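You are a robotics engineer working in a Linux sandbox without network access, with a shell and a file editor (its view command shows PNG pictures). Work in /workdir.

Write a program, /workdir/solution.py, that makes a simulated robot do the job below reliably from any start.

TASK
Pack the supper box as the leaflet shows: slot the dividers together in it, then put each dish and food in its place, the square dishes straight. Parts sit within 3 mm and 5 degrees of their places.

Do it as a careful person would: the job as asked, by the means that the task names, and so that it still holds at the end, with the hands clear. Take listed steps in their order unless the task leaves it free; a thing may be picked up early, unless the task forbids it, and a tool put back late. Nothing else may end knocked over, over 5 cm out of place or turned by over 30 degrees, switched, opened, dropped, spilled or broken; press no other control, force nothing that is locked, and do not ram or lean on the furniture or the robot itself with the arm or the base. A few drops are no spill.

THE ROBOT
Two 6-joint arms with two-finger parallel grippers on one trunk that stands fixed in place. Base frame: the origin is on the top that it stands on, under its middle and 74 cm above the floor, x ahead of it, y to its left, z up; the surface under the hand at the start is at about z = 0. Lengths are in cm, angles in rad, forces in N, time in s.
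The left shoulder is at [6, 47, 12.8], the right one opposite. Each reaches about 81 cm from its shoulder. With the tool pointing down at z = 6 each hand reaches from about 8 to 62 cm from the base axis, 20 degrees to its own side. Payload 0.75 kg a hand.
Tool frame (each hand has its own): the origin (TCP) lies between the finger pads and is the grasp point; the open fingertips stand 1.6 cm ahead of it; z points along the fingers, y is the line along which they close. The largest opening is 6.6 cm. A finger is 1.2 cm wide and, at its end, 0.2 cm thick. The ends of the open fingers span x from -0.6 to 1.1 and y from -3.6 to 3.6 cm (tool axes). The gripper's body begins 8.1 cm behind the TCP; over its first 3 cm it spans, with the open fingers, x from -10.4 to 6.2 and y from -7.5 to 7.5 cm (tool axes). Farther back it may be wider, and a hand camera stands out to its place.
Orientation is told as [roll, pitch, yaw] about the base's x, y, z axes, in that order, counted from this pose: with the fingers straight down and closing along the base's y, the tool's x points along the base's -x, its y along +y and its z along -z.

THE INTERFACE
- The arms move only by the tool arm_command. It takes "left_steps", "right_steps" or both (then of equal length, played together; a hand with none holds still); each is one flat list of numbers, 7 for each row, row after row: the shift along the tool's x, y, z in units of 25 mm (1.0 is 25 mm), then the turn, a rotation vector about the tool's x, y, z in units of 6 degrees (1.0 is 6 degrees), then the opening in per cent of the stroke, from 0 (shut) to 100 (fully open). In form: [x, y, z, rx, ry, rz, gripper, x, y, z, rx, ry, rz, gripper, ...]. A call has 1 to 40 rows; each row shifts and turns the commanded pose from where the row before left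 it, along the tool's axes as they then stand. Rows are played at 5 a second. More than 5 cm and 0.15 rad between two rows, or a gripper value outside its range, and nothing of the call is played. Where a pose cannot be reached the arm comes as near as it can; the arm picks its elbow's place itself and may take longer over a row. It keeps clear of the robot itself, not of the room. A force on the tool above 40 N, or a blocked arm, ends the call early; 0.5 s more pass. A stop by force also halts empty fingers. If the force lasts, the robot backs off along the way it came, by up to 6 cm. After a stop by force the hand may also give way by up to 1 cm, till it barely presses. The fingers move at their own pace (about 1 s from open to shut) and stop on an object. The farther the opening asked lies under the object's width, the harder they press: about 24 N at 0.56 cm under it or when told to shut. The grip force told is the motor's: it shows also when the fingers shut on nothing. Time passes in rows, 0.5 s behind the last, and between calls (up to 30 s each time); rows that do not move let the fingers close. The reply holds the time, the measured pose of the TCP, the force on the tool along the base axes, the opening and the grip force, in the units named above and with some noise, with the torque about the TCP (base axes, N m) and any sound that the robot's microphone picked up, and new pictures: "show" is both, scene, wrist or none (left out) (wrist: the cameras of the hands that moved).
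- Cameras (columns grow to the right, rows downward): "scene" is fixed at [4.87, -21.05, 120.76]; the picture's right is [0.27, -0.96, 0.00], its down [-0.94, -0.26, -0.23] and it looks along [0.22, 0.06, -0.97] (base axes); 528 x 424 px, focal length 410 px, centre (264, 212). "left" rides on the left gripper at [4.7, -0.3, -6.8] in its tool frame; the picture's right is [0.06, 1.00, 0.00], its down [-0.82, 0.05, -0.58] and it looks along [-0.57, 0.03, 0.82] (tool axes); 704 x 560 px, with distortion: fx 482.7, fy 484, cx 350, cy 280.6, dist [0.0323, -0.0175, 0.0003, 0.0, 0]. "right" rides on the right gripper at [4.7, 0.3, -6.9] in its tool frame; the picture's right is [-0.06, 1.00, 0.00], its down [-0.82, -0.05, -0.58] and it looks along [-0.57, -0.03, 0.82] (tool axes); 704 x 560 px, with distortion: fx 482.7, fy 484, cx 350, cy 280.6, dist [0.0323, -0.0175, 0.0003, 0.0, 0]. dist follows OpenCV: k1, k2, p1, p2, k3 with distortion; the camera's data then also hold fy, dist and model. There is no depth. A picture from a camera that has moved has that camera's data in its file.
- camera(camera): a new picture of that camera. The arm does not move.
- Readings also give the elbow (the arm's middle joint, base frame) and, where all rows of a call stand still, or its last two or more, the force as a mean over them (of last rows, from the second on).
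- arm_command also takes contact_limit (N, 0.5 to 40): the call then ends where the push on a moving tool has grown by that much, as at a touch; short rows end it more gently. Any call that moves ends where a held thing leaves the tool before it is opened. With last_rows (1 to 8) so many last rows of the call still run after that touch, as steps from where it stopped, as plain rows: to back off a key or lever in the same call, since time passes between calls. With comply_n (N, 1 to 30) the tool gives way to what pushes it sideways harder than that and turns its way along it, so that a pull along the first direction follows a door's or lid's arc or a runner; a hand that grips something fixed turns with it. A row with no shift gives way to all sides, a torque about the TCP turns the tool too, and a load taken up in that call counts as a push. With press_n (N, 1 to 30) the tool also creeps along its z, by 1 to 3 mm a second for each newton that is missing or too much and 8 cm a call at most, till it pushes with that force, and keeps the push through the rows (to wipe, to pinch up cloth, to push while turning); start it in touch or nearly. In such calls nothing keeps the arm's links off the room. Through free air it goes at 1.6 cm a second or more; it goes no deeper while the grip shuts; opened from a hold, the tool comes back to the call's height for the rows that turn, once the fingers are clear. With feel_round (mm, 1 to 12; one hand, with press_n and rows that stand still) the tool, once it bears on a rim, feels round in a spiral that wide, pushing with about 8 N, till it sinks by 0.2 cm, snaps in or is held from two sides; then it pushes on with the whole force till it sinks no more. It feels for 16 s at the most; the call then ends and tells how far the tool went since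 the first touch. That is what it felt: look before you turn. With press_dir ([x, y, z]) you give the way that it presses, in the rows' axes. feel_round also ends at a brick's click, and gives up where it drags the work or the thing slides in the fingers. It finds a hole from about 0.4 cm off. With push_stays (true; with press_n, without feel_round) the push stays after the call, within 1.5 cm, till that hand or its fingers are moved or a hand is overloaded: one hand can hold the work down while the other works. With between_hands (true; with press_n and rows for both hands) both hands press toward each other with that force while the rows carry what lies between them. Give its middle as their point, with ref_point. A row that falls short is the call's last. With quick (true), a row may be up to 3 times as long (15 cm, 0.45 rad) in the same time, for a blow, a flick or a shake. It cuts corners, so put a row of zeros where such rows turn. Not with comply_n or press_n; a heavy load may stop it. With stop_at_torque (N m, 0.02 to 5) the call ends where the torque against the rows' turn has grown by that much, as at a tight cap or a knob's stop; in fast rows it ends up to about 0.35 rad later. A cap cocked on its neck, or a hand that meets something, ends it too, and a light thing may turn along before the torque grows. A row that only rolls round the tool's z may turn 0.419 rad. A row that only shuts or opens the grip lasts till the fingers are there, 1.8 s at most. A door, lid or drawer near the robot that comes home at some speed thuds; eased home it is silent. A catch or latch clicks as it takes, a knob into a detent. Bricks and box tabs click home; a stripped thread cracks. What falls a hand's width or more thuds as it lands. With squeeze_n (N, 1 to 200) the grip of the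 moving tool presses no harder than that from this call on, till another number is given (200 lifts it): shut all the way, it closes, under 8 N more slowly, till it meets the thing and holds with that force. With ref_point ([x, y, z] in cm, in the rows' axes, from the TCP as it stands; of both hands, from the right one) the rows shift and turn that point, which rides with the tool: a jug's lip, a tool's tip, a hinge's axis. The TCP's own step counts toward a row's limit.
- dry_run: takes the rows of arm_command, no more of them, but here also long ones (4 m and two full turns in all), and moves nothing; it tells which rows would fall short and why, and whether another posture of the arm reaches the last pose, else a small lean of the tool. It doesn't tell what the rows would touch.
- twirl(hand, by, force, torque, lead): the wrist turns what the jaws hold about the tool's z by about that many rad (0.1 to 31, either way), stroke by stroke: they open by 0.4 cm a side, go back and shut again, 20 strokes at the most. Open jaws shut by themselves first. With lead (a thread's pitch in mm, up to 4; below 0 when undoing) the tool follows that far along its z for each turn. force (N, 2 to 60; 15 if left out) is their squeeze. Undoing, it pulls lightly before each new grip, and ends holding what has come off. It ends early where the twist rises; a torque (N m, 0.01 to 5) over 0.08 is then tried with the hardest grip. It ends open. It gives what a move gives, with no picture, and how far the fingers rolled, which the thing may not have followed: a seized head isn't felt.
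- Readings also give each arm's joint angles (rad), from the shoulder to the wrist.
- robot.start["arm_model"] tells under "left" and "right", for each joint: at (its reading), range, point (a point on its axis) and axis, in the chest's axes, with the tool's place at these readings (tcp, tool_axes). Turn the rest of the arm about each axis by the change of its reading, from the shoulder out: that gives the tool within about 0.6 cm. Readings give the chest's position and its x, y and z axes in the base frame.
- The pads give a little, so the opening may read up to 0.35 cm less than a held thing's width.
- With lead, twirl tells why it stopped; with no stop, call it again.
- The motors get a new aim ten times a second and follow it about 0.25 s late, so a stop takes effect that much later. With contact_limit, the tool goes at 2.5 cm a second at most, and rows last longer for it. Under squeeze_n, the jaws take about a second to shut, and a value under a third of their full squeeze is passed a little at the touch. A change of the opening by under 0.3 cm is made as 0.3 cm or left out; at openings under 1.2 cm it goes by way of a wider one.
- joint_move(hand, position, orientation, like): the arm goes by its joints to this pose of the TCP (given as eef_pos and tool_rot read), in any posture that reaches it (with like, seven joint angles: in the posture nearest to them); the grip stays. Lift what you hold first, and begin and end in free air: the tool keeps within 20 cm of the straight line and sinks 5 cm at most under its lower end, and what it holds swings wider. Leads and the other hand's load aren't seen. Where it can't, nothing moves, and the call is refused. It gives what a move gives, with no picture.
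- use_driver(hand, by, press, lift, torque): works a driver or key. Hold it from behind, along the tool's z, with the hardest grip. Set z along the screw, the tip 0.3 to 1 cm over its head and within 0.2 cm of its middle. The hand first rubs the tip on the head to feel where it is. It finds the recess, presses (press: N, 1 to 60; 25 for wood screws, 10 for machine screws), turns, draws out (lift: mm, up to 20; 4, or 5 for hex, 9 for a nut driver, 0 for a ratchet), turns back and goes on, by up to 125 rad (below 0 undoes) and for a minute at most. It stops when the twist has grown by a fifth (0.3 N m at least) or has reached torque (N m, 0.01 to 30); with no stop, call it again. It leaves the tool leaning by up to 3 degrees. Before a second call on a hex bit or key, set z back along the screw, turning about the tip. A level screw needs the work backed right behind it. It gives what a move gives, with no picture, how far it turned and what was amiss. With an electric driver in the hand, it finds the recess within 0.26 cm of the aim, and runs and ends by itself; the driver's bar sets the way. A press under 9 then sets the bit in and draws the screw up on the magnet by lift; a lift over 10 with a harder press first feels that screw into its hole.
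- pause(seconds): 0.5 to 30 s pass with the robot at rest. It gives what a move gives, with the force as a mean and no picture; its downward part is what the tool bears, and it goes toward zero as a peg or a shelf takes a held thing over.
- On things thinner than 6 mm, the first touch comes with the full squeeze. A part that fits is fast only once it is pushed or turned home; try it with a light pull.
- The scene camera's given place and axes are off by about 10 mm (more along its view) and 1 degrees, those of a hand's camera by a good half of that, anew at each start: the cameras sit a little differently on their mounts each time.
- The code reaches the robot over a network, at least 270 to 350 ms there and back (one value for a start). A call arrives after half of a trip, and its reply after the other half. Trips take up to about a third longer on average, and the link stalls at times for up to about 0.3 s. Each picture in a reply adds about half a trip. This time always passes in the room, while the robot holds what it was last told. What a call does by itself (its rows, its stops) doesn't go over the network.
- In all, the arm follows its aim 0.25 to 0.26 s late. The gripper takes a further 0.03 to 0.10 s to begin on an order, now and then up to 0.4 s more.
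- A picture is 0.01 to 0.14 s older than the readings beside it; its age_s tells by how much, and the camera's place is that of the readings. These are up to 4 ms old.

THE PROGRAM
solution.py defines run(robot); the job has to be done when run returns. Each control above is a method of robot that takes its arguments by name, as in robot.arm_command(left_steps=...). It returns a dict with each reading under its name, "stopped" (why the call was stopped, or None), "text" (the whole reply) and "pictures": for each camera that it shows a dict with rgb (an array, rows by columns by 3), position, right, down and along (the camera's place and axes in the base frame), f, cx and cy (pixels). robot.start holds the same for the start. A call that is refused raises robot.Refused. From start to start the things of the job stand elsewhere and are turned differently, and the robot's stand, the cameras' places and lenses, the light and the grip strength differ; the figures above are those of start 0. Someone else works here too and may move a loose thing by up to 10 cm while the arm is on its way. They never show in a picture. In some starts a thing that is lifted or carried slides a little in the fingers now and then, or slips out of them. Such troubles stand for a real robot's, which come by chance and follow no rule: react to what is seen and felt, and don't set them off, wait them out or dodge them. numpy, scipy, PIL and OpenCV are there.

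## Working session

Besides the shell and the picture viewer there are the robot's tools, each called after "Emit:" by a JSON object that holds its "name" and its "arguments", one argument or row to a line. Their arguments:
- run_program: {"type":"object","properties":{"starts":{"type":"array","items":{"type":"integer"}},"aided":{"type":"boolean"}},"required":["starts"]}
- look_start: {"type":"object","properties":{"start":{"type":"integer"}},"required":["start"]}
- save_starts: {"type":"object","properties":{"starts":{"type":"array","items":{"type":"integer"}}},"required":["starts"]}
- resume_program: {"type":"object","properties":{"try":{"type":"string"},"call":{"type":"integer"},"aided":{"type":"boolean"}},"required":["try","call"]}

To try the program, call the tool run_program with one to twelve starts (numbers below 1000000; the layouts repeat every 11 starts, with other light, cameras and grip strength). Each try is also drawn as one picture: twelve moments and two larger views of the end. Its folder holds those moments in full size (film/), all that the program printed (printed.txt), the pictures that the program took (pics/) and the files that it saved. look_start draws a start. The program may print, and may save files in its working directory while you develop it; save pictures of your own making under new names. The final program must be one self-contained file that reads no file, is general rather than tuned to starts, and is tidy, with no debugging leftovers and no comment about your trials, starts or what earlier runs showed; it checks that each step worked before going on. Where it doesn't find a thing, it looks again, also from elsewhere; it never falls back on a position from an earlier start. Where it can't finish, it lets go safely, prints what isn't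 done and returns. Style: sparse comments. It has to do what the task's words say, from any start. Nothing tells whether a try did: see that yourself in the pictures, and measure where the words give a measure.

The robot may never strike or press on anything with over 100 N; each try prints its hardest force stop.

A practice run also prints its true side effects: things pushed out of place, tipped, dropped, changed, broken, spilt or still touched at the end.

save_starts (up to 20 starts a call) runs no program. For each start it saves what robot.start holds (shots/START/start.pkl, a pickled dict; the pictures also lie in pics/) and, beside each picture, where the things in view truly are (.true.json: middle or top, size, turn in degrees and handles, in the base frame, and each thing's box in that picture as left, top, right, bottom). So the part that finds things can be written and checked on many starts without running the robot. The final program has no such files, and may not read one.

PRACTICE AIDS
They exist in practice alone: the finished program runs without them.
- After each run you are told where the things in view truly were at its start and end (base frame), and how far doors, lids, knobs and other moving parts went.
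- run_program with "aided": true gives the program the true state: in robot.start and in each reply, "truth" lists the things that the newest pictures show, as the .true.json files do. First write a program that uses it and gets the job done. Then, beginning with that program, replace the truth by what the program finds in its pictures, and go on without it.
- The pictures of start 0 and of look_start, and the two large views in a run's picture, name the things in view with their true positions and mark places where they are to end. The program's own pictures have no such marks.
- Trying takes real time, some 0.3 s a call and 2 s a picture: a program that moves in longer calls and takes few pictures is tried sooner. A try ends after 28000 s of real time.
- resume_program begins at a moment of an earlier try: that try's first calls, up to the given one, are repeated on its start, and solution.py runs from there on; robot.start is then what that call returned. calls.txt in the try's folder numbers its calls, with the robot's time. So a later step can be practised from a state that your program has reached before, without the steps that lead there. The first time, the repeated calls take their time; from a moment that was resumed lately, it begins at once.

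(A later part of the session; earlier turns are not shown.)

```bash
cd /workdir; python3 -c "
import json,pickle,glob
for i in range(20):
    T={}
    for c in ('scene','left','right'):
        d=json.load(open(f'shots/{i}/pics/000_{c}.true.json'))
        for t in d['things']: T[(t['name'],tuple(t['centre']))]=t
    s=pickle.load(open(f'shots/{i}/start.pkl','rb'))
    print('==',i, s['left_eef_pos'],s['right_eef_pos'],s['pictures']['scene']['position'],s['pictures']['scene']['f'],s['pictures']['left']['f'],s['pictures']['left']['dist'],s['pictures']['right']['f'])
    for k,t in sorted(T.items()):
        if t['tilt'] or (8<=i<12) or t['name'] in('leaflet','lacquer supper box'): print('   ',t['name'],t['centre'],t['size'],t['yaw'],'tilt',t['tilt'],t['foot_top_z'])
" | cut -c1-190; cat shots/0/pics/000_right.true.json | head -c 600
```

```text
== 0 [39.48, 46.98, 20.3] [26.01, -32.78, 34.54] [  4.87 -21.05 120.76] 409.5 482.7 [ 0.0323 -0.0175  0.0003  0.      0.    ] 482.7
    lacquer supper box [37.7, -15.2, 2.2] [28.2, 19.2, 4.4] -67.0 tilt 0 [0.0, 4.4]
== 1 [36.8, 19.7, 21.7] [27.53, -8.6, 27.45] [ -33.71 -111.39  135.72] 582.5 482.7 [ 0.0323 -0.0175  0.0003  0.      0.    ] 482.7
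    lacquer supper box [41.9, 1.3, 2.2] [28.2, 19.2, 4.4] 91.0 tilt 0 [0.0, 4.4]
    leaflet [67.0, 5.3, 13.3] [42.0, 19.3, 26.5] -91.0 tilt 0 [0.0, 26.5]
== 2 [39.59, 46.97, 29.45] [31.34, -27.74, 29.98] [-11.67  -1.98 115.77] 430.3 482.7 [ 0.0323 -0.0175  0.0003  0.      0.    ] 482.7
    lacquer supper box [26.3, -14.7, 2.2] [28.2, 19.2, 4.4] 177.0 tilt 0 [0.0, 4.4]
    lidded soy pot [25.8, -60.6, 1.9] [3.8, 3.8, 4.9] 0.0 tilt 90 [-0.8, 4.5]
== 3 [40.05, 59.42, 20.1] [28.74, -30.39, 29.73] [  2.26 -21.97 125.01] 384.7 482.7 [ 0.0323 -0.0175  0.0003  0.      0.    ] 482.7
    lacquer supper box [26.9, -14.2, 2.2] [28.2, 19.2, 4.4] 161.0 tilt 0 [0.0, 4.4]
    lidded soy pot [52.6, -33.9, 1.9] [3.8, 3.8, 4.9] -73.0 tilt 90 [-0.4, 4.1]
    simmered radish round [58.8, -54.8, 1.7] [3.5, 3.5, 3.1] -72.0 tilt 90 [-0.3, 3.8]
== 4 [35.09, 3.35, 21.53] [37.03, -38.13, 24.55] [  4.34  -8.35 115.87] 392.3 482.7 [ 0.0323 -0.0175  0.0003  0.      0.    ] 482.7
    lacquer supper box [27.0, -10.3, 2.2] [28.2, 19.2, 4.4] 160.0 tilt 0 [0.0, 4.4]
    leaflet [60.7, -11.7, 13.3] [42.0, 19.3, 26.5] -86.0 tilt 0 [0.0, 26.5]
    moulded rice cake [42.7, -50.0, 2.6] [5.2, 5.2, 3.8] -168.0 tilt 19 [-0.2, 5.4]
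== 5 [39.57, 46.94, 23.95] [33.65, -42.15, 24.53] [  3.52  12.9  115.73] 427.3 482.7 [ 0.0323 -0.0175  0.0003  0.      0.    ] 482.7
    lacquer supper box [30.0, -14.3, 2.2] [28.2, 19.2, 4.4] -84.0 tilt 0 [0.0, 4.4]
== 6 [33.86, 9.52, 21.58] [29.66, -19.08, 26.57] [ -2.79 -26.28 147.01] 561.1 482.7 [ 0.0323 -0.0175  0.0003  0.      0.    ] 482.7
    lacquer supper box [35.4, -6.4, 2.2] [28.2, 19.2, 4.4] -82.0 tilt 0 [0.0, 4.4]
    leaflet [70.2, -14.3, 13.3] [42.0, 19.3, 26.5] -89.0 tilt 0 [0.0, 26.5]
== 7 [34.82, 5.47, 21.57] [36.82, -33.68, 25.28] [  8.71  23.32 106.89] 388.5 482.7 [ 0.0323 -0.0175  0.0003  0.      0.    ] 482.7
    lacquer supper box [27.9, -10.2, 2.2] [28.2, 19.2, 4.4] 74.0 tilt 0 [0.0, 4.4]
    leaflet [68.1, -11.1, 13.3] [42.0, 19.3, 26.5] -89.0 tilt 0 [0.0, 26.5]
== 8 [29.24, 19.9, 28.4] [34.86, -5.41, 21.52] [ 11.33 -30.75 104.86] 510.6 482.7 [ 0.0323 -0.0175  0.0003  0.      0.    ] 482.7
    divider rack [46.7, 29.5, 0.8] [15.0, 12.2, 1.6] -89.0 tilt 0 [0.0, 1.6]
    food board [32.4, -26.0, 0.6] [25.0, 17.0, 1.2] -90.0 tilt 0 [0.0, 1.2]
    grilled salmon piece [49.0, -6.1, 1.2] [4.0, 2.6, 2.3] -166.0 tilt 0 [0.0, 2.3]
    lacquer supper box [23.1, 7.2, 2.2] [28.2, 19.2, 4.4] -7.0 tilt 0 [0.0, 4.4]
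    leaflet [66.0, 7.0, 13.3] [42.0, 19.3, 26.5] -90.0 tilt 0 [0.0, 26.5]
    lidded soy pot [38.7, -28.6, 3.7] [3.8, 3.8, 4.9] 100.0 tilt 0 [1.2, 6.1]
    little blue bowl [30.1, 25.1, 1.3] [5.4, 5.4, 2.5] 2.0 tilt 0 [0.0, 2.5]
    long divider [51.1, 29.6, 2.4] [26.8, 0.6, 3.6] -89.0 tilt 0 [0.6, 4.2]
    moulded rice cake [39.8, -17.9, 3.1] [5.2, 5.2, 3.8] 25.0 tilt 0 [1.2, 5.0]
    rolled omelette slice [20.4, -15.7, 1.2] [3.8, 2.8, 2.4] -51.0 tilt 0 [0.0, 2.4]
    short divider [42.2, 29.5, 2.4] [17.8, 0.6, 3.6] -89.0 tilt 0 [0.6, 4.2]
    short divider [46.7, 29.5, 2.4] [17.8, 0.6, 3.6] -89.0 tilt 0 [0.6, 4.2]
    simmered radish round [45.3, -29.5, 1.6] [3.5, 3.5, 3.1] 108.0 tilt 0 [0.0, 3.1]
    square green dish [23.6, 40.2, 0.9] [5.7, 5.7, 1.8] -71.0 tilt 0 [0.0, 1.8]
    square white dish [15.8, 30.5, 0.9] [5.7, 5.7, 1.8] -146.0 tilt 0 [0.0, 1.8]
== 9 [29.98, 18.78, 26.45] [27.89, -7.28, 26.93] [  6.77 -31.86 109.93] 399.4 482.7 [ 0.0323 -0.0175  0.0003  0.      0.    ] 482.7
    divider rack [48.7, 34.6, 0.8] [15.0, 12.2, 1.6] -86.0 tilt 0 [0.0, 1.6]
    food board [37.4, -33.1, 0.6] [25.0, 17.0, 1.2] -91.0 tilt 0 [0.0, 1.2]
    grilled salmon piece [49.9, -16.1, 1.2] [4.0, 2.6, 2.3] -88.0 tilt 0 [0.0, 2.3]
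    lacquer supper box [38.1, 1.9, 2.2] [28.2, 19.2, 4.4] -177.0 tilt 0 [0.0, 4.4]
    leaflet [68.2, 0.2, 13.3] [42.0, 19.3, 26.5] -94.0 tilt 0 [0.0, 26.5]
    lidded soy pot [52.4, -29.3, 2.5] [3.8, 3.8, 4.9] -108.0 tilt 0 [0.0, 4.9]
    little blue bowl [28.6, 18.2, 1.3] [5.4, 5.4, 2.5] -42.0 tilt 0 [0.0, 2.5]
    long divider [53.2, 34.9, 2.4] [26.8, 0.6, 3.6] -86.0 tilt 0 [0.6, 4.2]
    moulded rice cake [42.9, -25.1, 3.1] [5.2, 5.2, 3.8] 123.0 tilt 0 [1.2, 5.0]
    pink bean sweet [31.3, -45.0, 2.8] [4.8, 4.8, 3.1] -31.0 tilt 0 [1.2, 4.3]
    rolled omelette slice [33.9, -19.6, 2.1] [3.8, 2.8, 2.4] 43.0 tilt 25 [0.0, 4.2]
    short divider [44.3, 34.4, 2.4] [17.8, 0.6, 3.6] -86.0 tilt 0 [0.6, 4.2]
    short divider [48.7, 34.6, 2.4] [17.8, 0.6, 3.6] -86.0 tilt 0 [0.6, 4.2]
    simmered radish round [23.9, -37.1, 1.6] [3.5, 3.5, 3.1] -108.0 tilt 0 [0.0, 3.1]
    square green dish [25.0, 46.6, 0.9] [5.7, 5.7, 1.8] -127.0 tilt 0 [0.0, 1.8]
    square white dish [22.9, 30.3, 0.9] [5.7, 5.7, 1.8] -29.0 tilt 0 [0.0, 1.8]
== 10 [35.16, 3.0, 21.78] [39.92, -33.72, 24.29] [ 10.04   9.63 106.8 ] 414.0 482.7 [ 0.0323 -0.0175  0.0003  0.      0.    ] 482.7
    divider rack [38.9, 17.8, 0.8] [15.0, 12.2, 1.6] -105.0 tilt 0 [0.0, 1.6]
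    food board [38.0, -47.0, 0.6] [25.0, 17.0, 1.2] -90.0 tilt 0 [0.0, 1.2]
    grilled salmon piece [53.1, -19.1, 1.2] [4.0, 2.6, 2.3] 175.0 tilt 0 [0.0, 2.3]
    lacquer supper box [31.5, -14.6, 2.2] [28.2, 19.2, 4.4] -32.0 tilt 0 [0.0, 4.4]
    leaflet [67.9, -17.6, 13.3] [42.0, 19.3, 26.5] -87.0 tilt 0 [0.0, 26.5]
    lidded soy pot [37.6, -45.6, 3.7] [3.8, 3.8, 4.9] -126.0 tilt 0 [1.2, 6.1]
    little blue bowl [20.8, 6.9, 1.3] [5.4, 5.4, 2.5] 92.0 tilt 0 [0.0, 2.5]
    long divider [43.3, 16.6, 2.4] [26.8, 0.6, 3.6] -105.0 tilt 0 [0.6, 4.2]
    moulded rice cake [29.8, -49.8, 3.1] [5.2, 5.2, 3.8] -72.0 tilt 0 [1.2, 5.0]
    pink bean sweet [23.8, -41.0, 1.6] [4.8, 4.8, 3.1] -24.0 tilt 0 [0.0, 3.1]
    rolled omelette slice [24.3, -34.1, 1.2] [3.8, 2.8, 2.4] 177.0 tilt 0 [0.0, 2.4]
    short divider [34.6, 18.9, 2.4] [17.8, 0.6, 3.6] -105.0 tilt 0 [0.6, 4.2]
    short divider [38.9, 17.8, 2.4] [17.8, 0.6, 3.6] -105.0 tilt 0 [0.6, 4.2]
    simmered radish round [53.8, -39.3, 1.6] [3.5, 3.5, 3.1] 3.0 tilt 0 [0.0, 3.1]
    square green dish [61.6, 13.2, 0.9] [5.7, 5.7, 1.8] 110.0 tilt 0 [0.0, 1.8]
    square white dish [14.1, 25.8, 0.9] [5.7, 5.7, 1.8] 133.0 tilt 0 [0.0, 1.8]
== 11 [39.48, 47.0, 20.3] [30.49, -34.82, 30.47] [ -9.05 -42.48 150.06] 503.9 482.7 [ 0.0323 -0.0175  0.0003  0.      0.    ] 482.7
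    divider rack [38.9, 18.9, 0.8] [15.0, 12.2, 1.6] -99.0 tilt 0 [0.0, 1.6]
    food board [32.4, -46.0, 0.6] [25.0, 17.0, 1.2] -90.0 tilt 0 [0.0, 1.2]
    grilled salmon piece [47.9, -42.1, 1.2] [4.0, 2.6, 2.3] 10.0 tilt 0 [0.0, 2.3]
    lacquer supper box [37.7, -15.2, 2.2] [28.2, 19.2, 4.4] -67.0 tilt 0 [0.0, 4.4]
    lidded soy pot [35.1, -45.0, 3.7] [3.8, 3.8, 4.9] 158.0 tilt 0 [1.2, 6.1]
    little blue bowl [11.2, 3.5, 1.3] [5.4, 5.4, 2.5] -157.0 tilt 0 [0.0, 2.5]
    long divider [43.3, 18.2, 2.4] [26.8, 0.6, 3.6] -99.0 tilt 0 [0.6, 4.2]
    moulded rice cake [20.5, -58.0, 1.9] [5.2, 5.2, 3.8] 84.0 tilt 0 [0.0, 3.8]
    pickled plums jar [68.9, 44.0, 4.3] [7.0, 7.0, 8.5] -78.0 tilt 0 [0.0, 8.5]
    pink bean sweet [42.5, -61.2, 1.6] [4.8, 4.8, 3.1] -164.0 tilt 0 [0.0, 3.1]
    rolled omelette slice [29.3, -63.6, 1.2] [3.8, 2.8, 2.4] 1.0 tilt 0 [0.0, 2.4]
    short divider [34.5, 19.6, 2.4] [17.8, 0.6, 3.6] -99.0 tilt 0 [0.6, 4.2]
    short divider [38.9, 18.9, 2.4] [17.8, 0.6, 3.6] -99.0 tilt 0 [0.6, 4.2]
    simmered radish round [49.9, -35.9, 1.6] [3.5, 3.5, 3.1] -104.0 tilt 0 [0.0, 3.1]
    square green dish [17.5, 17.6, 0.9] [5.7, 5.7, 1.8] -172.0 tilt 0 [0.0, 1.8]
    square white dish [3.3, 16.6, 0.9] [5.7, 5.7, 1.8] 41.0 tilt 0 [0.0, 1.8]
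== 12 [35.6, 21.81, 21.68] [33.47, -11.06, 21.58] [-28.2  -90.88  98.2 ] 582.5 482.7 [ 0.0323 -0.0175  0.0003  0.      0.    ] 482.7
    lacquer supper box [41.9, 1.3, 2.2] [28.2, 19.2, 4.4] 91.0 tilt 0 [0.0, 4.4]
    leaflet [67.0, 5.3, 13.3] [42.0, 19.3, 26.5] -91.0 tilt 0 [0.0, 26.5]
== 13 [28.83, 0.18, 21.5] [27.35, -31.73, 34.06] [ -9.52 -12.55 145.81] 582.5 482.7 [ 0.0323 -0.0175  0.0003  0.      0.    ] 482.7
    lacquer supper box [26.3, -14.7, 2.2] [28.2, 19.2, 4.4] 177.0 tilt 0 [0.0, 4.4]
    leaflet [65.2, -13.3, 13.3] [42.0, 19.3, 26.5] -93.0 tilt 0 [0.0, 26.5]
    lidded soy pot [25.7, -60.6, 1.9] [3.8, 3.8, 4.9] 0.0 tilt 90 [-0.8, 4.5]
== 14 [28.8, 0.4, 21.52] [32.37, -33.58, 24.38] [  7.88 -25.02 118.78] 358.9 482.7 [ 0.0323 -0.0175  0.0003  0.      0.    ] 482.7
    lacquer supper box [26.9, -14.1, 2.2] [28.2, 19.2, 4.4] 161.0 tilt 0 [0.0, 4.4]
    leaflet [69.0, -4.4, 13.3] [42.0, 19.3, 26.5] -95.0 tilt 0 [0.0, 26.5]
    lidded soy pot [52.7, -33.9, 1.9] [3.8, 3.8, 4.9] -73.0 tilt 90 [-0.4, 4.1]
    simmered radish round [58.8, -54.8, 1.7] [3.5, 3.5, 3.1] -72.0 tilt 90 [-0.3, 3.8]
== 15 [34.98, 4.43, 21.52] [36.99, -39.55, 26.43] [  4.14  -1.64 115.32] 317.6 482.7 [ 0.0323 -0.0175  0.0003  0.      0.    ] 482.7
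    lacquer supper box [27.0, -10.3, 2.2] [28.2, 19.2, 4.4] 160.0 tilt 0 [0.0, 4.4]
    leaflet [60.7, -11.7, 13.3] [42.0, 19.3, 26.5] -86.0 tilt 0 [0.0, 26.5]
    moulded rice cake [42.7, -50.0, 2.6] [5.2, 5.2, 3.8] -168.0 tilt 19 [-0.2, 5.4]
== 16 [39.63, 46.97, 27.7] [30.11, -36.73, 28.29] [  4.42  12.4  116.09] 427.5 482.7 [ 0.0323 -0.0175  0.0003  0.      0.    ] 482.7
    lacquer supper box [30.0, -14.3, 2.2] [28.2, 19.2, 4.4] -84.0 tilt 0 [0.0, 4.4]
== 17 [32.81, 12.84, 21.62] [36.31, -20.39, 21.69] [ 15.27 -24.99 114.61] 374.6 482.7 [ 0.0323 -0.0175  0.0003  0.      0.    ] 482.7
    lacquer supper box [35.4, -6.4, 2.2] [28.2, 19.2, 4.4] -82.0 tilt 0 [0.0, 4.4]
    leaflet [70.2, -14.3, 13.3] [42.0, 19.3, 26.5] -89.0 tilt 0 [0.0, 26.5]
== 18 [28.83, 0.1, 21.54] [30.94, -28.09, 26.74] [ 10.76  15.89 109.68] 344.1 482.7 [ 0.0323 -0.0175  0.0003  0.      0.    ] 482.7
    lacquer supper box [27.9, -10.2, 2.2] [28.2, 19.2, 4.4] 74.0 tilt 0 [0.0, 4.4]
    leaflet [68.1, -11.1, 13.3] [42.0, 19.3, 26.5] -89.0 tilt 0 [0.0, 26.5]
== 19 [29.1, 20.1, 28.95] [33.97, -9.42, 21.6] [ -9.41  16.05 141.35] 582.5 482.7 [ 0.0323 -0.0175  0.0003  0.      0.    ] 482.7
    lacquer supper box [23.1, 7.2, 2.2] [28.2, 19.2, 4.4] -7.0 tilt 0 [0.0, 4.4]
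    leaflet [66.0, 7.0, 13.3] [42.0, 19.3, 26.5] -90.0 tilt 0 [0.0, 26.5]
{"time_s": 0.0, "things": [{"name": "lacquer supper box", "centre": [37.7, -15.2, 2.2], "size": [28.2, 19.2, 4.4], "yaw": -67.0, "tilt": 0, "foot_top_z": [0.0, 4.4], "box": [377, -6, 708, 313]}, {"name": "long divider", "centre": [43.3, 18.2, 2.4], "size": [26.8, 0.6, 3.6], "yaw": -99.0, "tilt": 0, "foot_top_z": [0.6, 4.2]}, {"name": "short divider", "centre": [34.5, 19.6, 2.4], "size": [17.8, 0.6, 3.6], "yaw": -99.0, "tilt": 0, "foot_top_z": [0.6, 4.2]}, {"name": "short divider", "centre": [38.9, 18.9, 2.4], "size": [17.8, 0.6, 3.6], "yaw": -99.0, "tilt": 0, "foot_top_z": [0.6, 4.2]}, {"name"
```

```bash
cd /workdir; python3 -c "
import cv2, numpy as np
for c in ('left','right'):
  ims=[cv2.resize(cv2.imread(f'shots/{i}/pics/000_{c}.png'),None,fx=.6,fy=.6,interpolation=cv2.INTER_AREA) for i in range(12)]
  for i,im in enumerate(ims): cv2.putText(im,str(i),(5,25),0,1,(0,255,0),2)
  cv2.imwrite(f'w/{c}A.png',np.vstack([np.hstack(ims[0:4]),np.hstack(ims[4:8]),np.hstack(ims[8:12])]))
"
```

```text
(no output)
```

View /workdir/w/leftA.png

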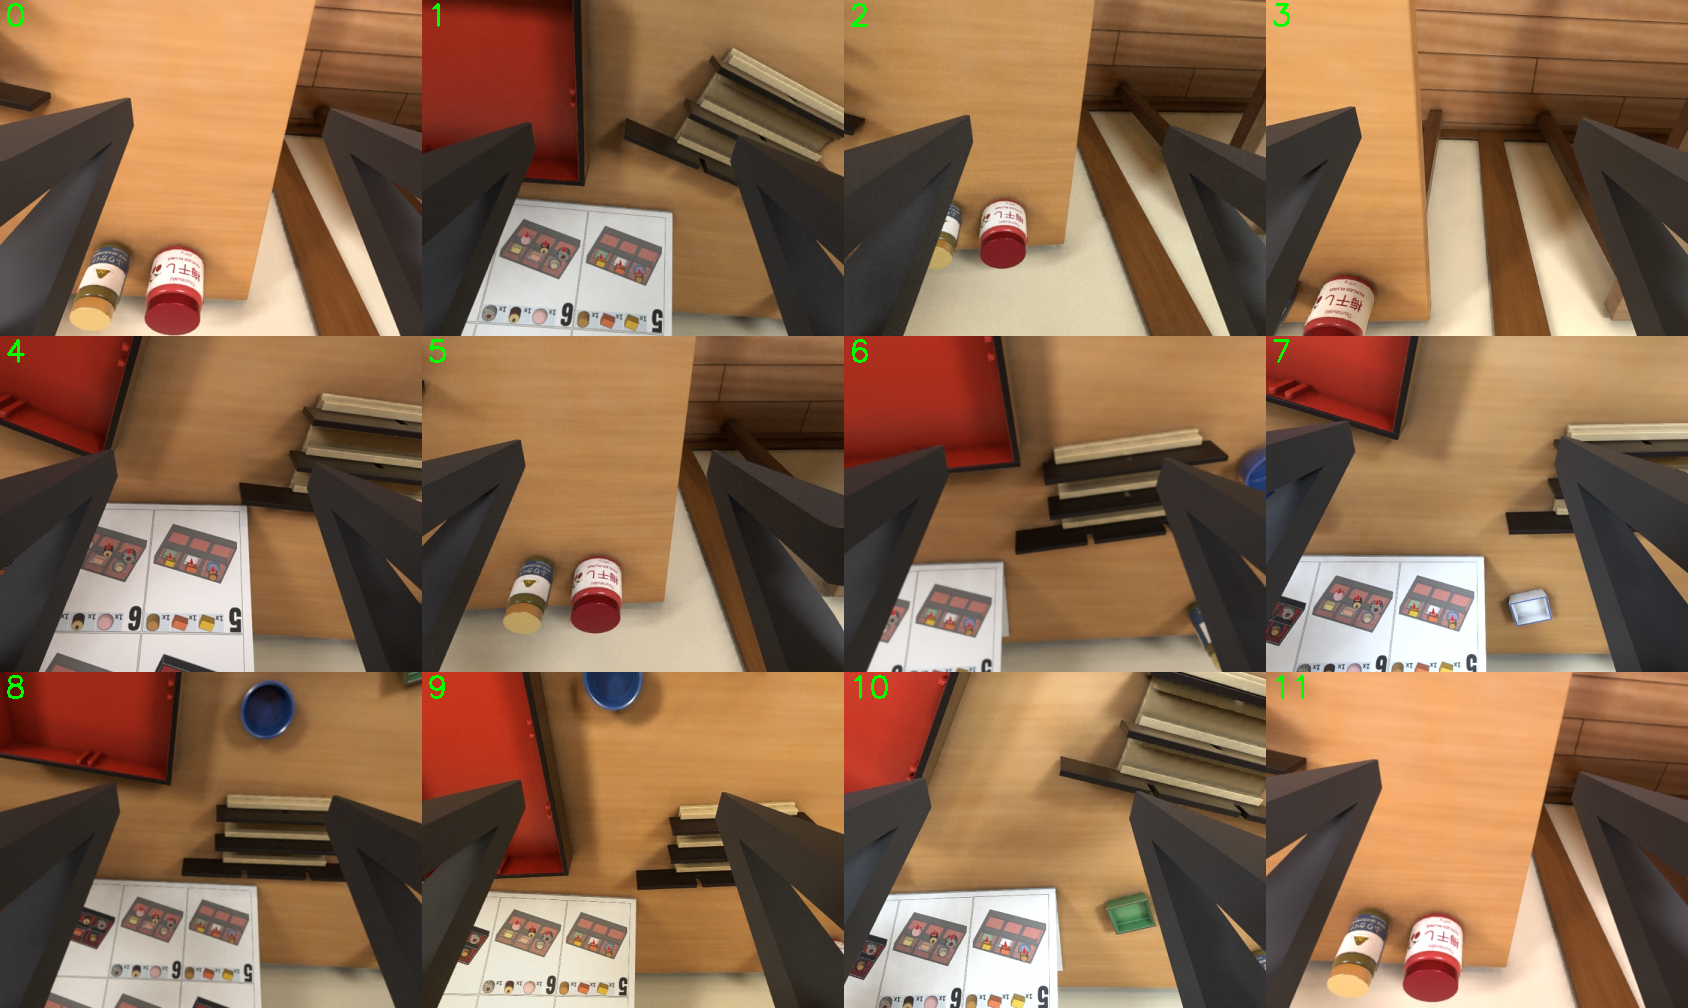

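View /workdir/w/rightA.png

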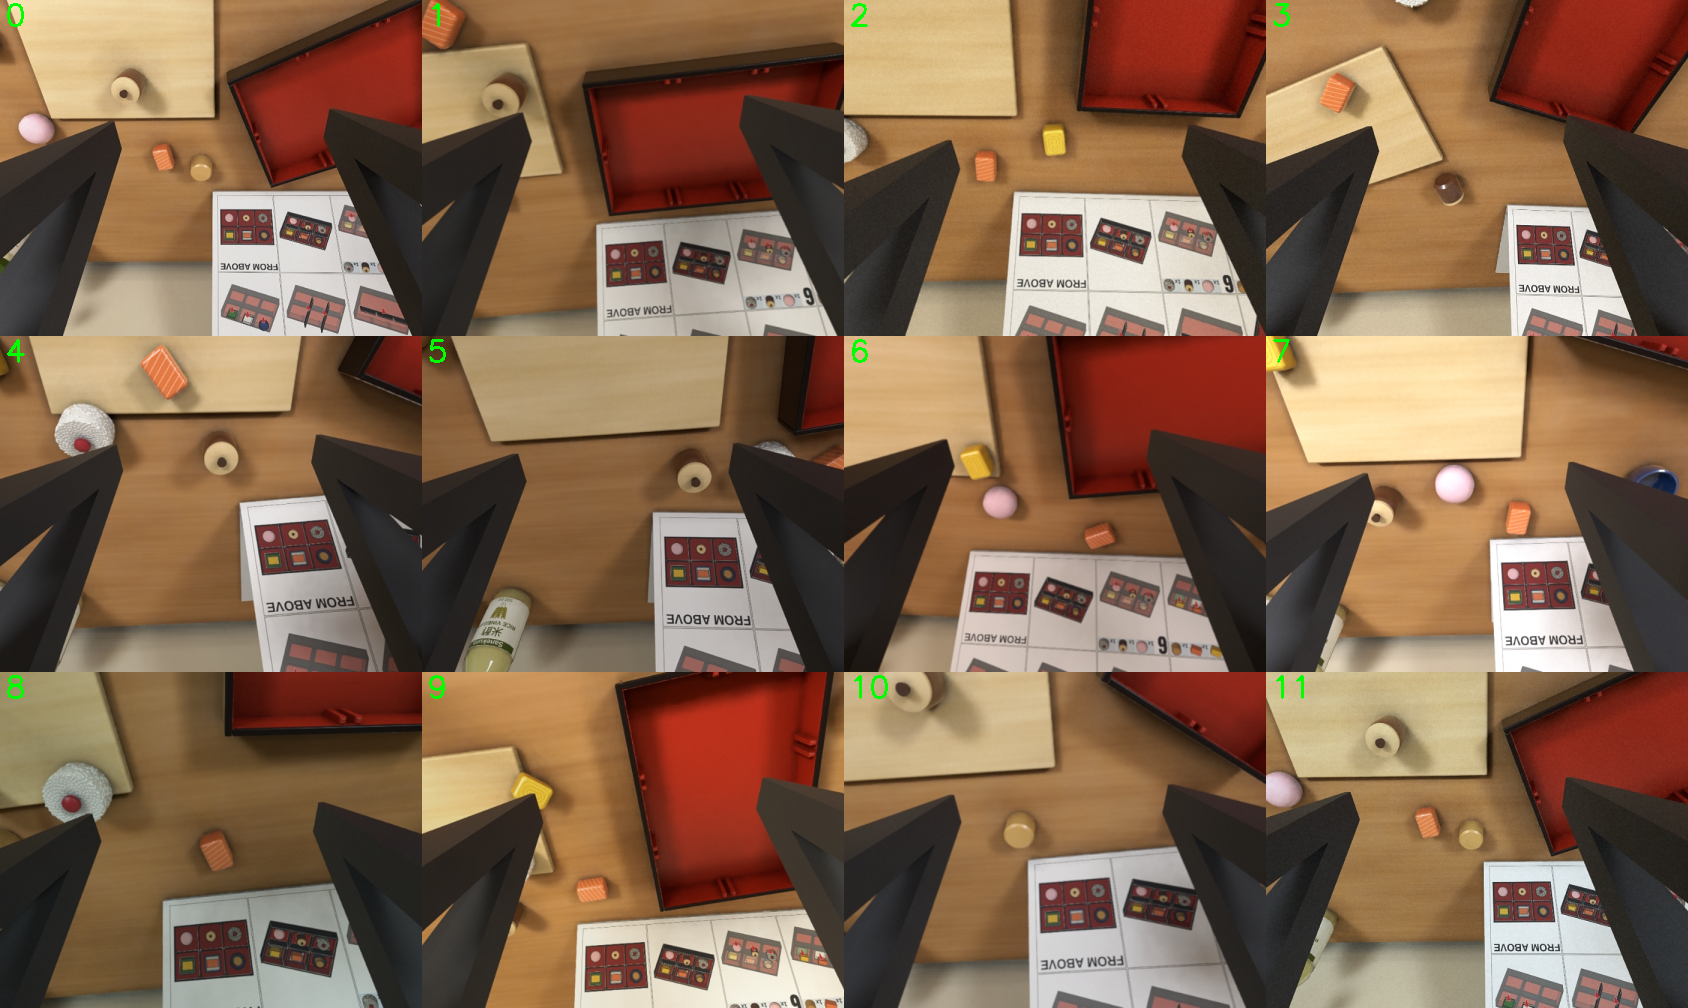

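```bash
mkdir -p /workdir/dev; cd /workdir; cat > dev/base0.py <<'EOF'
import numpy as np, pickle, os, sys, time
from scipy.spatial.transform import Rotation as Rot
R0=np.diag([-1.,1,-1])
def rmat(rpy): return Rot.from_euler('xyz',rpy).as_matrix()@R0
def rpy(R): return Rot.from_matrix(R@R0).as_euler('xyz')
def down(yaw,tilt=0): return Rot.from_euler('z',np.radians(yaw)).as_matrix()@Rot.from_euler('y',-np.radians(tilt)).as_matrix()@R0
class Bot:
    def __init__(s,robot):
        s.r=robot; s.last=robot.start; s.log=[]
        s.cmd={h:s.pose(h) for h in('left','right')}; s.grip={'left':100,'right':100}
    def pose(s,h): return np.array(s.last[h+'_eef_pos'],float),rmat(s.last[h+'_tool_rot'])
    def rows(s,h,p,R,step=2.5,ang=0.14,grip=None,start=None):
        p0,Ra=start or s.cmd[h]; p=np.array(p,float)
        rv=Rot.from_matrix(Ra.T@R).as_rotvec()
        n=max(1,int(np.ceil(max(np.linalg.norm(p-p0)/step,np.linalg.norm(rv)/ang))))
        if grip is not None: s.grip[h]=grip
        out=[]
        for i in range(n):
            Ri=Ra@Rot.from_rotvec(rv*i/n).as_matrix()
            out+=list(Ri.T@(p-p0)/n/2.5)+list(rv/n/np.radians(6))+[s.grip[h]]
        s.cmd[h]=(p,R)
        return [float(x) for x in out]
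    def go(s,h,p,R,**k):
        kk={a:k.pop(a) for a in('step','ang','grip','start') if a in k}
        rows=s.rows(h,p,R,**kk)
        for i in range(0,len(rows),280):
            s.last=s.r.arm_command(**{h+'_steps':rows[i:i+280]},**k)
        q,Q=s.pose(h)
        print(h,'t',s.last['time_s'],'to',np.round(p,2),'err',np.round(q-p,2),np.round(np.degrees(Rot.from_matrix(Q@R.T).as_rotvec()),2),'F',s.last[h+'_ft_force'],'open',s.last[h+'_opening'],s.last['stopped'])
        return s.last
    def snap(s,h,tag=''):
        r=s.r.camera(camera=h)
        s.log.append((tag,h,r)); return r
    def save(s): pickle.dump(s.log,open('log.pkl','wb'))
EOF
cat dev/base0.py > solution.py; cat >> solution.py <<'EOF'
def run(robot):
    print(os.getcwd(), os.path.exists('/workdir/dev/base0.py'), sys.version, os.cpu_count())
    b=Bot(robot)
    r=b.go('right',[35,-25,25],down(0,0)); print(r['text']); print(r.keys())
    for i in range(3): b.go('right',[35,-25,25],down(0,0))
    r=b.snap('right'); print(r['text'], r.keys())
    b.go('right',[44,-18,24],down(0,35)); b.snap('right','leaf')
    b.go('right',[44,-6,24],down(0,35)); b.snap('right','leaf')
    b.go('right',[40,-12,26],down(0,30)); b.snap('right','leaf')
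    b.go('right',[30,-18,20],down(23,0)); b.snap('right','box')
    b.go('right',[33,-17,20],down(23,-25)); b.snap('right','box')
    b.go('right',[36,-16,8],down(23,0)); b.snap('right','box')
    b.go('right',[39,-19,7],down(-67,0)); b.snap('right','box')
    b.go('right',[37,-13,7],down(113,0)); b.snap('right','box')
    b.go('right',[37,-16,7],down(23,0))
    b.go('right',[30,-35,25],down(23,0))
    b.go('left',[30,22,12],down(-9,0)); b.snap('left','rack')
    b.go('left',[28,20,5],down(-9,25)); b.snap('left','rack')
    b.go('left',[30,22,12],down(-9,0))
    b.go('left',[40,26,10],down(-99,0)); b.snap('left','rack')
    b.go('left',[17,19,7],down(-82,0)); b.snap('left','dish')
    b.go('left',[17,19,7],down(-82,0),grip=50);b.go('left',[17,19,7],down(-82,0),grip=50); b.snap('left','dish')
    b.go('left',[17,19,7],down(-82,0),grip=0);b.go('left',[17,19,7],down(-82,0),grip=0); b.snap('left','dish')
    b.snap('scene')
    b.save()
EOF
```

```text
(no output)
```

Emit:
{"name": "run_program", "arguments": {
  "starts": [0],
  "aided": true
}}

```text
start 0: the program ran to its end; ended at 50 s after 39 calls; force stops 0; side effects: none; picture: runs/003_start0/film.png
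truly, at the start (base frame, cm): lacquer supper box middle [37.7, -15.2, 2.2], turned -67.0 degrees; long divider middle [43.3, 18.2, 2.4], turned -99.0 degrees; short divider middle [34.5, 19.6, 2.4], turned -99.0 degrees; short divider middle [38.9, 18.9, 2.4], turned -99.0 degrees; little blue bowl middle [11.2, 3.5, 1.3], turned -157.0 degrees; square white dish middle [3.3, 16.6, 0.9], turned 41.0 degrees; square green dish middle [17.5, 17.6, 0.9], turned -172.0 degrees; simmered radish round middle [49.9, -35.9, 1.6], turned -104.0 degrees; grilled salmon piece middle [47.9, -42.1, 1.2], turned 10.0 degrees; rolled omelette slice middle [29.3, -63.6, 1.2], turned 1.0 degrees; moulded rice cake middle [20.5, -58.0, 1.9], turned 84.0 degrees; lidded soy pot middle [35.1, -45.0, 3.7], turned 158.0 degrees; pink bean sweet middle [42.5, -61.2, 1.6], turned -164.0 degrees; pickled plums jar middle [68.9, 44.0, 4.3], turned -78.0 degrees; divider rack middle [38.9, 18.9, 0.8], turned -99.0 degrees; rice seasoning jar middle [67.7, 35.0, 4.8], turned -96.0 degrees
truly, at the end (base frame, cm): lacquer supper box middle [37.7, -15.2, 2.2], turned -67.0 degrees; long divider middle [43.3, 18.2, 2.4], turned -99.0 degrees; short divider middle [34.5, 19.6, 2.4], turned -99.0 degrees; short divider middle [38.9, 18.9, 2.4], turned -99.0 degrees; little blue bowl middle [11.2, 3.5, 1.3], turned -157.0 degrees; square white dish middle [3.3, 16.6, 0.9], turned 41.0 degrees; square green dish middle [17.5, 17.6, 0.9], turned -172.0 degrees; simmered radish round middle [49.9, -35.9, 1.6], turned -104.0 degrees; grilled salmon piece middle [47.9, -42.1, 1.2], turned 10.0 degrees; rolled omelette slice middle [29.3, -63.6, 1.2], turned 1.0 degrees; moulded rice cake middle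 [20.5, -58.0, 1.9], turned 84.0 degrees; lidded soy pot middle [35.1, -45.0, 3.7], turned 158.0 degrees; pink bean sweet middle [42.5, -61.2, 1.6], turned -164.0 degrees; divider rack middle [38.9, 18.9, 0.8], turned -99.0 degrees; leaflet middle [65.6, -13.1, 13.3], turned -90.0 degrees; food board middle [32.4, -46.0, 0.6], turned -90.0 degrees
 allow a turn about the tool's z of", 'chest position', 'chest axes', 'truth', 'pictures'])
right t 3.1 to [ 35 -25  25] err [-0.19 -0.34  0.07] [-0.29  0.29 -0.11] F [-2.7, -1.7, -0.1] open 6.6 None
right t 4.2 to [ 35 -25  25] err [-0.18 -0.31  0.08] [-0.29  0.17 -0.11] F [-1.9, -1.2, -0.9] open 6.6 None
right t 5.2 to [ 35 -25  25] err [-0.17 -0.3   0.09] [-0.17  0.17  0.  ] F [-1.9, -1.6, -0.3] open 6.6 None
taken dict_keys(['stopped', 'text', 'taken', 'truth', 'pictures'])
right t 7.5 to [ 44 -18  24] err [ 0.05 -0.13  0.36] [ 0.33  0.28 -0.06] F [-0.1, -0.7, 1.8] open 6.6 None
right t 9.8 to [44 -6 24] err [ 0.01 -0.11 -0.25] [-0.24  0.51  0.12] F [-2.1, -4.3, -2.5] open 6.6 None
right t 11.8 to [ 40 -12  26] err [ 0.21  0.41 -0.87] [-0.84  0.09  0.14] F [2.9, 2.9, 1.2] open 6.6 None
right t 14.2 to [ 30 -18  20] err [ 0.18  0.31 -0.55] [-0.68 -0.16  0.09] F [1.7, 3.0, 0.9] open 6.6 None
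right t 16.4 to [ 33 -17  20] err [ 0.   -0.2  -0.05] [-0.21 -0.3  -0.17] F [-3.2, -3.7, -0.7] open 6.6 None
right t 18.6 to [ 36 -16   8] err [ 0.04 -0.12 -0.56] [-0.88  1.06 -0.19] F [3.5, 3.1, -1.4] open 6.6 None
right t 22.4 to [ 39 -19   7] err [0.02 0.02 0.17] [-0.22  0.22  0.19] F [-0.9, -0.8, 1.1] open 6.6 None
right t 25.5 to [ 37 -13   7] err [ 1.33 -4.12 -0.04] [  0.65   0.16 114.3 ] F [-2.4, -2.3, -0.2] open 6.6 None
right t 27.1 to [ 37 -16   7] err [ 1.4  -1.11 -0.05] [  -1.09    0.31 -156.33] F [-2.9, -3.2, 0.2] open 6.6 None
right t 28.1 to [ 30 -35  25] err [  8.62  18.42 -17.19] [  -0.86    0.96 -156.27] F [-2.9, -2.9, -0.7] open 6.6 None
left t 31.3 to [30 22 12] err [-0.06  0.38 -0.26] [ 0.91 -0.14  0.12] F [-1.7, 2.3, 0.8] open 6.6 None
left t 33.4 to [28 20  5] err [0.43 0.06 0.31] [ 0.05 -0.34  0.63] F [0.4, -0.7, 1.1] open 6.6 None
left t 35.5 to [30 22 12] err [ 0.06  0.33 -0.34] [ 0.94 -0.67  0.01] F [-1.9, 1.8, -0.5] open 6.6 None
left t 38.8 to [40 26 10] err [-0.16  0.22 -0.12] [0.58 0.02 0.11] F [-3.1, 1.6, -0.6] open 6.6 None
left t 42.1 to [17 19  7] err [ 0.34  0.12 -0.3 ] [ 1.12 -0.6  -0.4 ] F [0.8, -3.5, -0.5] open 6.6 None
left t 44.0 to [17 19  7] err [ 0.33  0.14 -0.31] [ 1.06 -0.55 -0.23] F [0.8, -1.6, -1.4] open 3.3 None
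left t 45.0 to [17 19  7] err [ 0.33  0.15 -0.31] [ 1.06 -0.55 -0.23] F [0.5, -1.2, -0.4] open 3.3 None
left t 47.5 to [17 19  7] err [ 0.32  0.17 -0.3 ] [ 1.06 -0.55 -0.23] F [1.3, -0.5, -0.3] open 0.0 None
left t 48.5 to [17 19  7] err [ 0.36  0.17 -0.31] [ 1.06 -0.55 -0.23] F [0.7, -1.3, -1.0] open 0.0 None
```

```bash
cd /workdir; ls runs/003_start0 runs/003_start0/*/; head -c 3500 runs/003_start0/printed.txt; cat runs/003_start0/calls.txt | cut -c1-250
```

```text
runs/003_start0:
calls.txt
film
film.png
log.pkl
pics
printed.txt
solution.py

runs/003_start0/film/:
00_0s.png
01_5s.png
02_12s.png
03_12s.png
04_19s.png
05_26s.png
06_31s.png
07_39s.png
08_44s.png
09_44s.png
10_49s.png
11_50s.png

runs/003_start0/pics/:
000_left.json
000_left.png
000_right.json
000_right.png
000_scene.json
000_scene.png
006_right.json
006_right.png
008_right.json
008_right.png
010_right.json
010_right.png
013_right.json
013_right.png
015_right.json
015_right.png
017_right.json
017_right.png
020_right.json
020_right.png
022_right.json
022_right.png
025_right.json
025_right.png
030_left.json
030_left.png
032_left.json
032_left.png
036_left.json
036_left.png
038_left.json
038_left.png
042_left.json
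042_left.png
045_left.json
045_left.png
046_scene.json
046_scene.png
/workdir/runs/003_start0 True 3.13.15 (main, Aug  5 2026, 12:25:43) [GCC 15.3.0] 2
right t 2.1 to [ 35 -25  25] err [-0.23 -0.37  0.05] [-0.29  0.29 -0.11] F [-1.9, -2.0, -1.1] open 6.6 None
time_s: 2.1
left_eef_pos: [39.49, 46.96, 20.29]
left_tool_rot: [0.002, 0.016, -0.005]
left_ft_force: [1.8, 0.7, 1.0]
left_wrist_torque: [0.02, 0.06, -0.01]
left_opening: 6.6
left_grip_force: 0.0
left_joint angles: [0.002, -0.066, 0.0, 1.733, -0.002, 1.491, -0.005]
left_elbow: [9.99, 47.0, 43.1]
right_eef_pos: [34.77, -25.37, 25.05]
right_tool_rot: [-0.005, 0.005, -0.002]
right_ft_force: [-1.9, -2.0, -1.1]
right_wrist_torque: [-0.07, 0.07, 0.01]
right_opening: 6.6
right_grip_force: 0.1
right_joint angles: [0.646, 0.01, 0.0, 1.485, 0.0, 1.656, 0.646]
right_elbow: [11.01, -43.19, 42.71]
right joints allow a turn about the tool's z of: [2.269, -3.665]
chest position: [-0.01, 0.01, 12.79]
chest axes: [[1.0, 0.0, 0.0], [0.0, 1.0, 0.0], [0.0, 0.0, 1.0]]
dict_keys(['stopped', 'text', 'time_s', 'left_eef_pos', 'left_tool_rot', 'left_ft_force', 'left_wrist_torque', 'left_opening', 'left_grip_force', 'left_joint angles', 'left_elbow', 'right_eef_pos', 'right_tool_rot', 'right_ft_force', 'right_wrist_torque', 'right_opening', 'right_grip_force', 'right_joint angles', 'right_elbow', "right joints allow a turn about the tool's z of", 'chest position', 'chest axes', 'truth', 'pictures'])
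right t 3.1 to [ 35 -25  25] err [-0.19 -0.34  0.07] [-0.29  0.29 -0.11] F [-2.7, -1.7, -0.1] open 6.6 None
right t 4.2 to [ 35 -25  25] err [-0.18 -0.31  0.08] [-0.29  0.17 -0.11] F [-1.9, -1.2, -0.9] open 6.6 None
right t 5.2 to [ 35 -25  25] err [-0.17 -0.3   0.09] [-0.17  0.17  0.  ] F [-1.9, -1.6, -0.3] open 6.6 None
taken dict_keys(['stopped', 'text', 'taken', 'truth', 'pictures'])
right t 7.5 to [ 44 -18  24] err [ 0.05 -0.13  0.36] [ 0.33  0.28 -0.06] F [-0.1, -0.7, 1.8] open 6.6 None
right t 9.8 to [44 -6 24] err [ 0.01 -0.11 -0.25] [-0.24  0.51  0.12] F [-2.1, -4.3, -2.5] open 6.6 None
right t 11.8 to [ 40 -12  26] err [ 0.21  0.41 -0.87] [-0.84  0.09  0.14] F [2.9, 2.9, 1.2] open 6.6 None
right t 14.2 to [ 30 -18  20] err [ 0.18  0.31 -0.55] [-0.68 -0.16  0.09] F [1.7, 3.0, 0.9] open 6.6 None
right t 16.4 to [ 33 -17  20] err [ 0.   -0.2  -0.05] [-0.21 -0.3  -0.17] F [-3.2, -3.7, -0.7] open 6.6 None
right t 18.6 to [ 36 -16   8] err [ 0.04 -0.12 -0.56] [-0.88  1.06 -0.19] F [3.5, 3.1, -1.4] open 6.6 None
right t 22.4 to [ 39 -19   7] err [0.02 0.02 0.17] [-0.22  0.22  0.19] F [-0.9, -0.8, 1.1] open 6.6 None
right t 25.5 to [ 37 -13   7] err [ 1.33 -4.12 -0.04] [  0.65   0.16 114.3 ] F [-2.4, -2.3, -0.2] open 6.6 None
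right t 27.1 to [ 37 -16   7] err [ 1.4  -1.11 -0.05] [  -1.09    0.31 -156.33] F [-2.9, -3.2, 0.2] open 6.6 None
right t 28.1 to [ 30 -35  25] err [  8.62  18.42 -17.19] [  -0.86    0.96 -156.27] F [-2.9, -2.9, -0.7] open 6.6 None
left t 31.3 to [30 22 12] err [-0.06  0.38 -0.26] [ 0.91 -0.14  0.12] F [-1.7, 2.3, 0.8] open 6.6 None
left t 33.4 to [28 20  5] err [0.43 0.06 0.31] [ 0.05 -0.34  0.63] F [0.4, -0.7, 1.1] open 6.6 None
left t 35.5 to [30 22 12] err [ 0.06  0.33 -0.34] [ 0.94 -0.67  0.01] F [-1.9, 1.8, -0.5] open 6.6 None
left t 38.8 to [40 26 10] err [-0.16  0.22 -0.12] [0.58 0.02 0.11] F [-3.1, 1.6, -0.6] open 6.6 None
left t 42.1 to [17 19  7] err [ 0.34  0.12 -0.3 ] [ 1.12 -0.6  -0.4 ] F [0.8, -3.5, -0.5] open 6.6 None
left t 44.0 to [17 19  7] err [ 0.33  0.14 -0.31] [ 1.06 -0.55 -0.23] F [0.8, -1.6, -1.4] open 3.3 None
left t 45.0 to [17 191 2.1 s arm_command
2 3.1 s arm_command
3 4.2 s arm_command
4 5.2 s arm_command
5 5.5 s camera
6 7.5 s arm_command
7 7.8 s camera
8 9.8 s arm_command
9 10.2 s camera
10 11.8 s arm_command
11 12.1 s camera
12 14.2 s arm_command
13 14.6 s camera
14 16.4 s arm_command
15 16.7 s camera
16 18.6 s arm_command
17 18.9 s camera
18 22.4 s arm_command
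19 22.7 s camera
20 25.5 s arm_command
21 25.9 s camera
22 27.1 s arm_command
23 28.1 s arm_command
24 31.3 s arm_command
25 31.6 s camera
26 33.4 s arm_command
27 33.8 s camera
28 35.5 s arm_command
29 38.8 s arm_command
30 39.1 s camera
31 42.1 s arm_command
32 42.4 s camera
33 44.0 s arm_command
34 45.0 s arm_command
35 45.5 s camera
36 47.5 s arm_command
37 48.5 s arm_command
38 48.9 s camera
39 49.4 s camera
```

View /workdir/runs/003_start0/film.png

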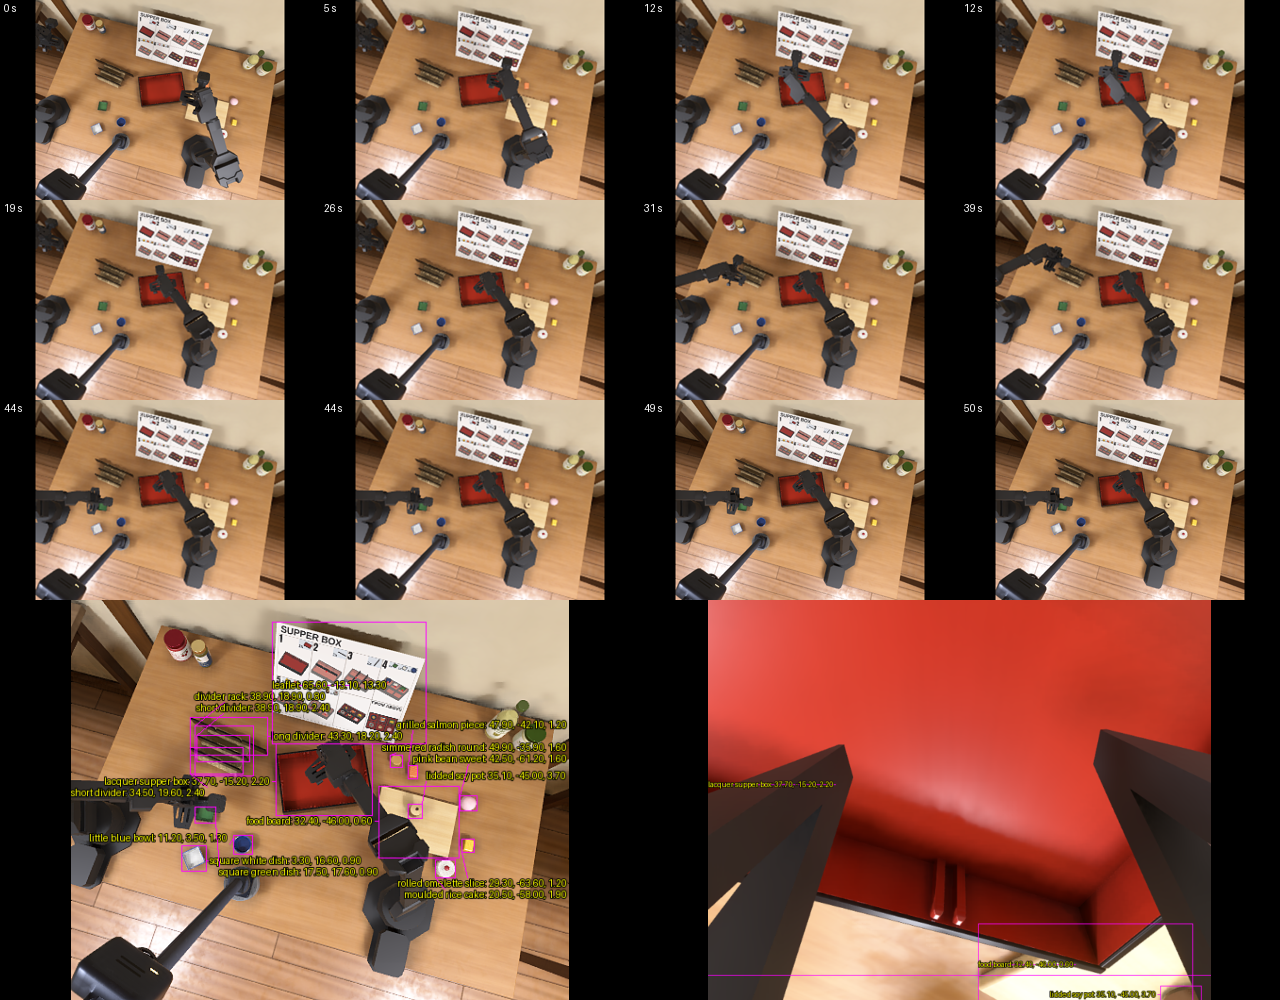

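```bash
cd /workdir; cat > dev/mont.py <<'EOF'
import sys,cv2,numpy as np,os
def mont(files,out,cols=3,scale=1.0,rot=False):
    ims=[]
    for f in files:
        im=cv2.imread(f) if isinstance(f,str) else f
        if rot: im=im[::-1,::-1].copy()
        if scale!=1: im=cv2.resize(im,None,fx=scale,fy=scale,interpolation=cv2.INTER_AREA if scale<1 else cv2.INTER_CUBIC)
        if isinstance(f,str): cv2.putText(im,os.path.basename(f)[:-4],(4,16),0,.5,(0,255,0),1)
        ims.append(im)
    H=max(i.shape[0] for i in ims);W=max(i.shape[1] for i in ims)
    rows=(len(ims)+cols-1)//cols
    o=np.zeros((rows*H,cols*W,3),np.uint8)
    for k,im in enumerate(ims): o[k//cols*H:k//cols*H+im.shape[0],k%cols*W:k%cols*W+im.shape[1]]=im
    cv2.imwrite(out,o)
if __name__=='__main__':
    mont(sys.argv[4:],sys.argv[1],int(sys.argv[2]),float(sys.argv[3].rstrip('r')),sys.argv[3].endswith('r'))
EOF
P=runs/003_start0/pics; python3 dev/mont.py w/a.png 2 1.3r $P/008_right.png $P/010_right.png; python3 dev/mont.py w/b.png 2 1 $P/015_right.png $P/017_right.png $P/020_right.png $P/022_right.png;  python3 dev/mont.py w/c.png 3 0.9 $P/030_left.png $P/032_left.png $P/036_left.png $P/038_left.png $P/042_left.png $P/045_left.png
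```

```text
(no output)
```

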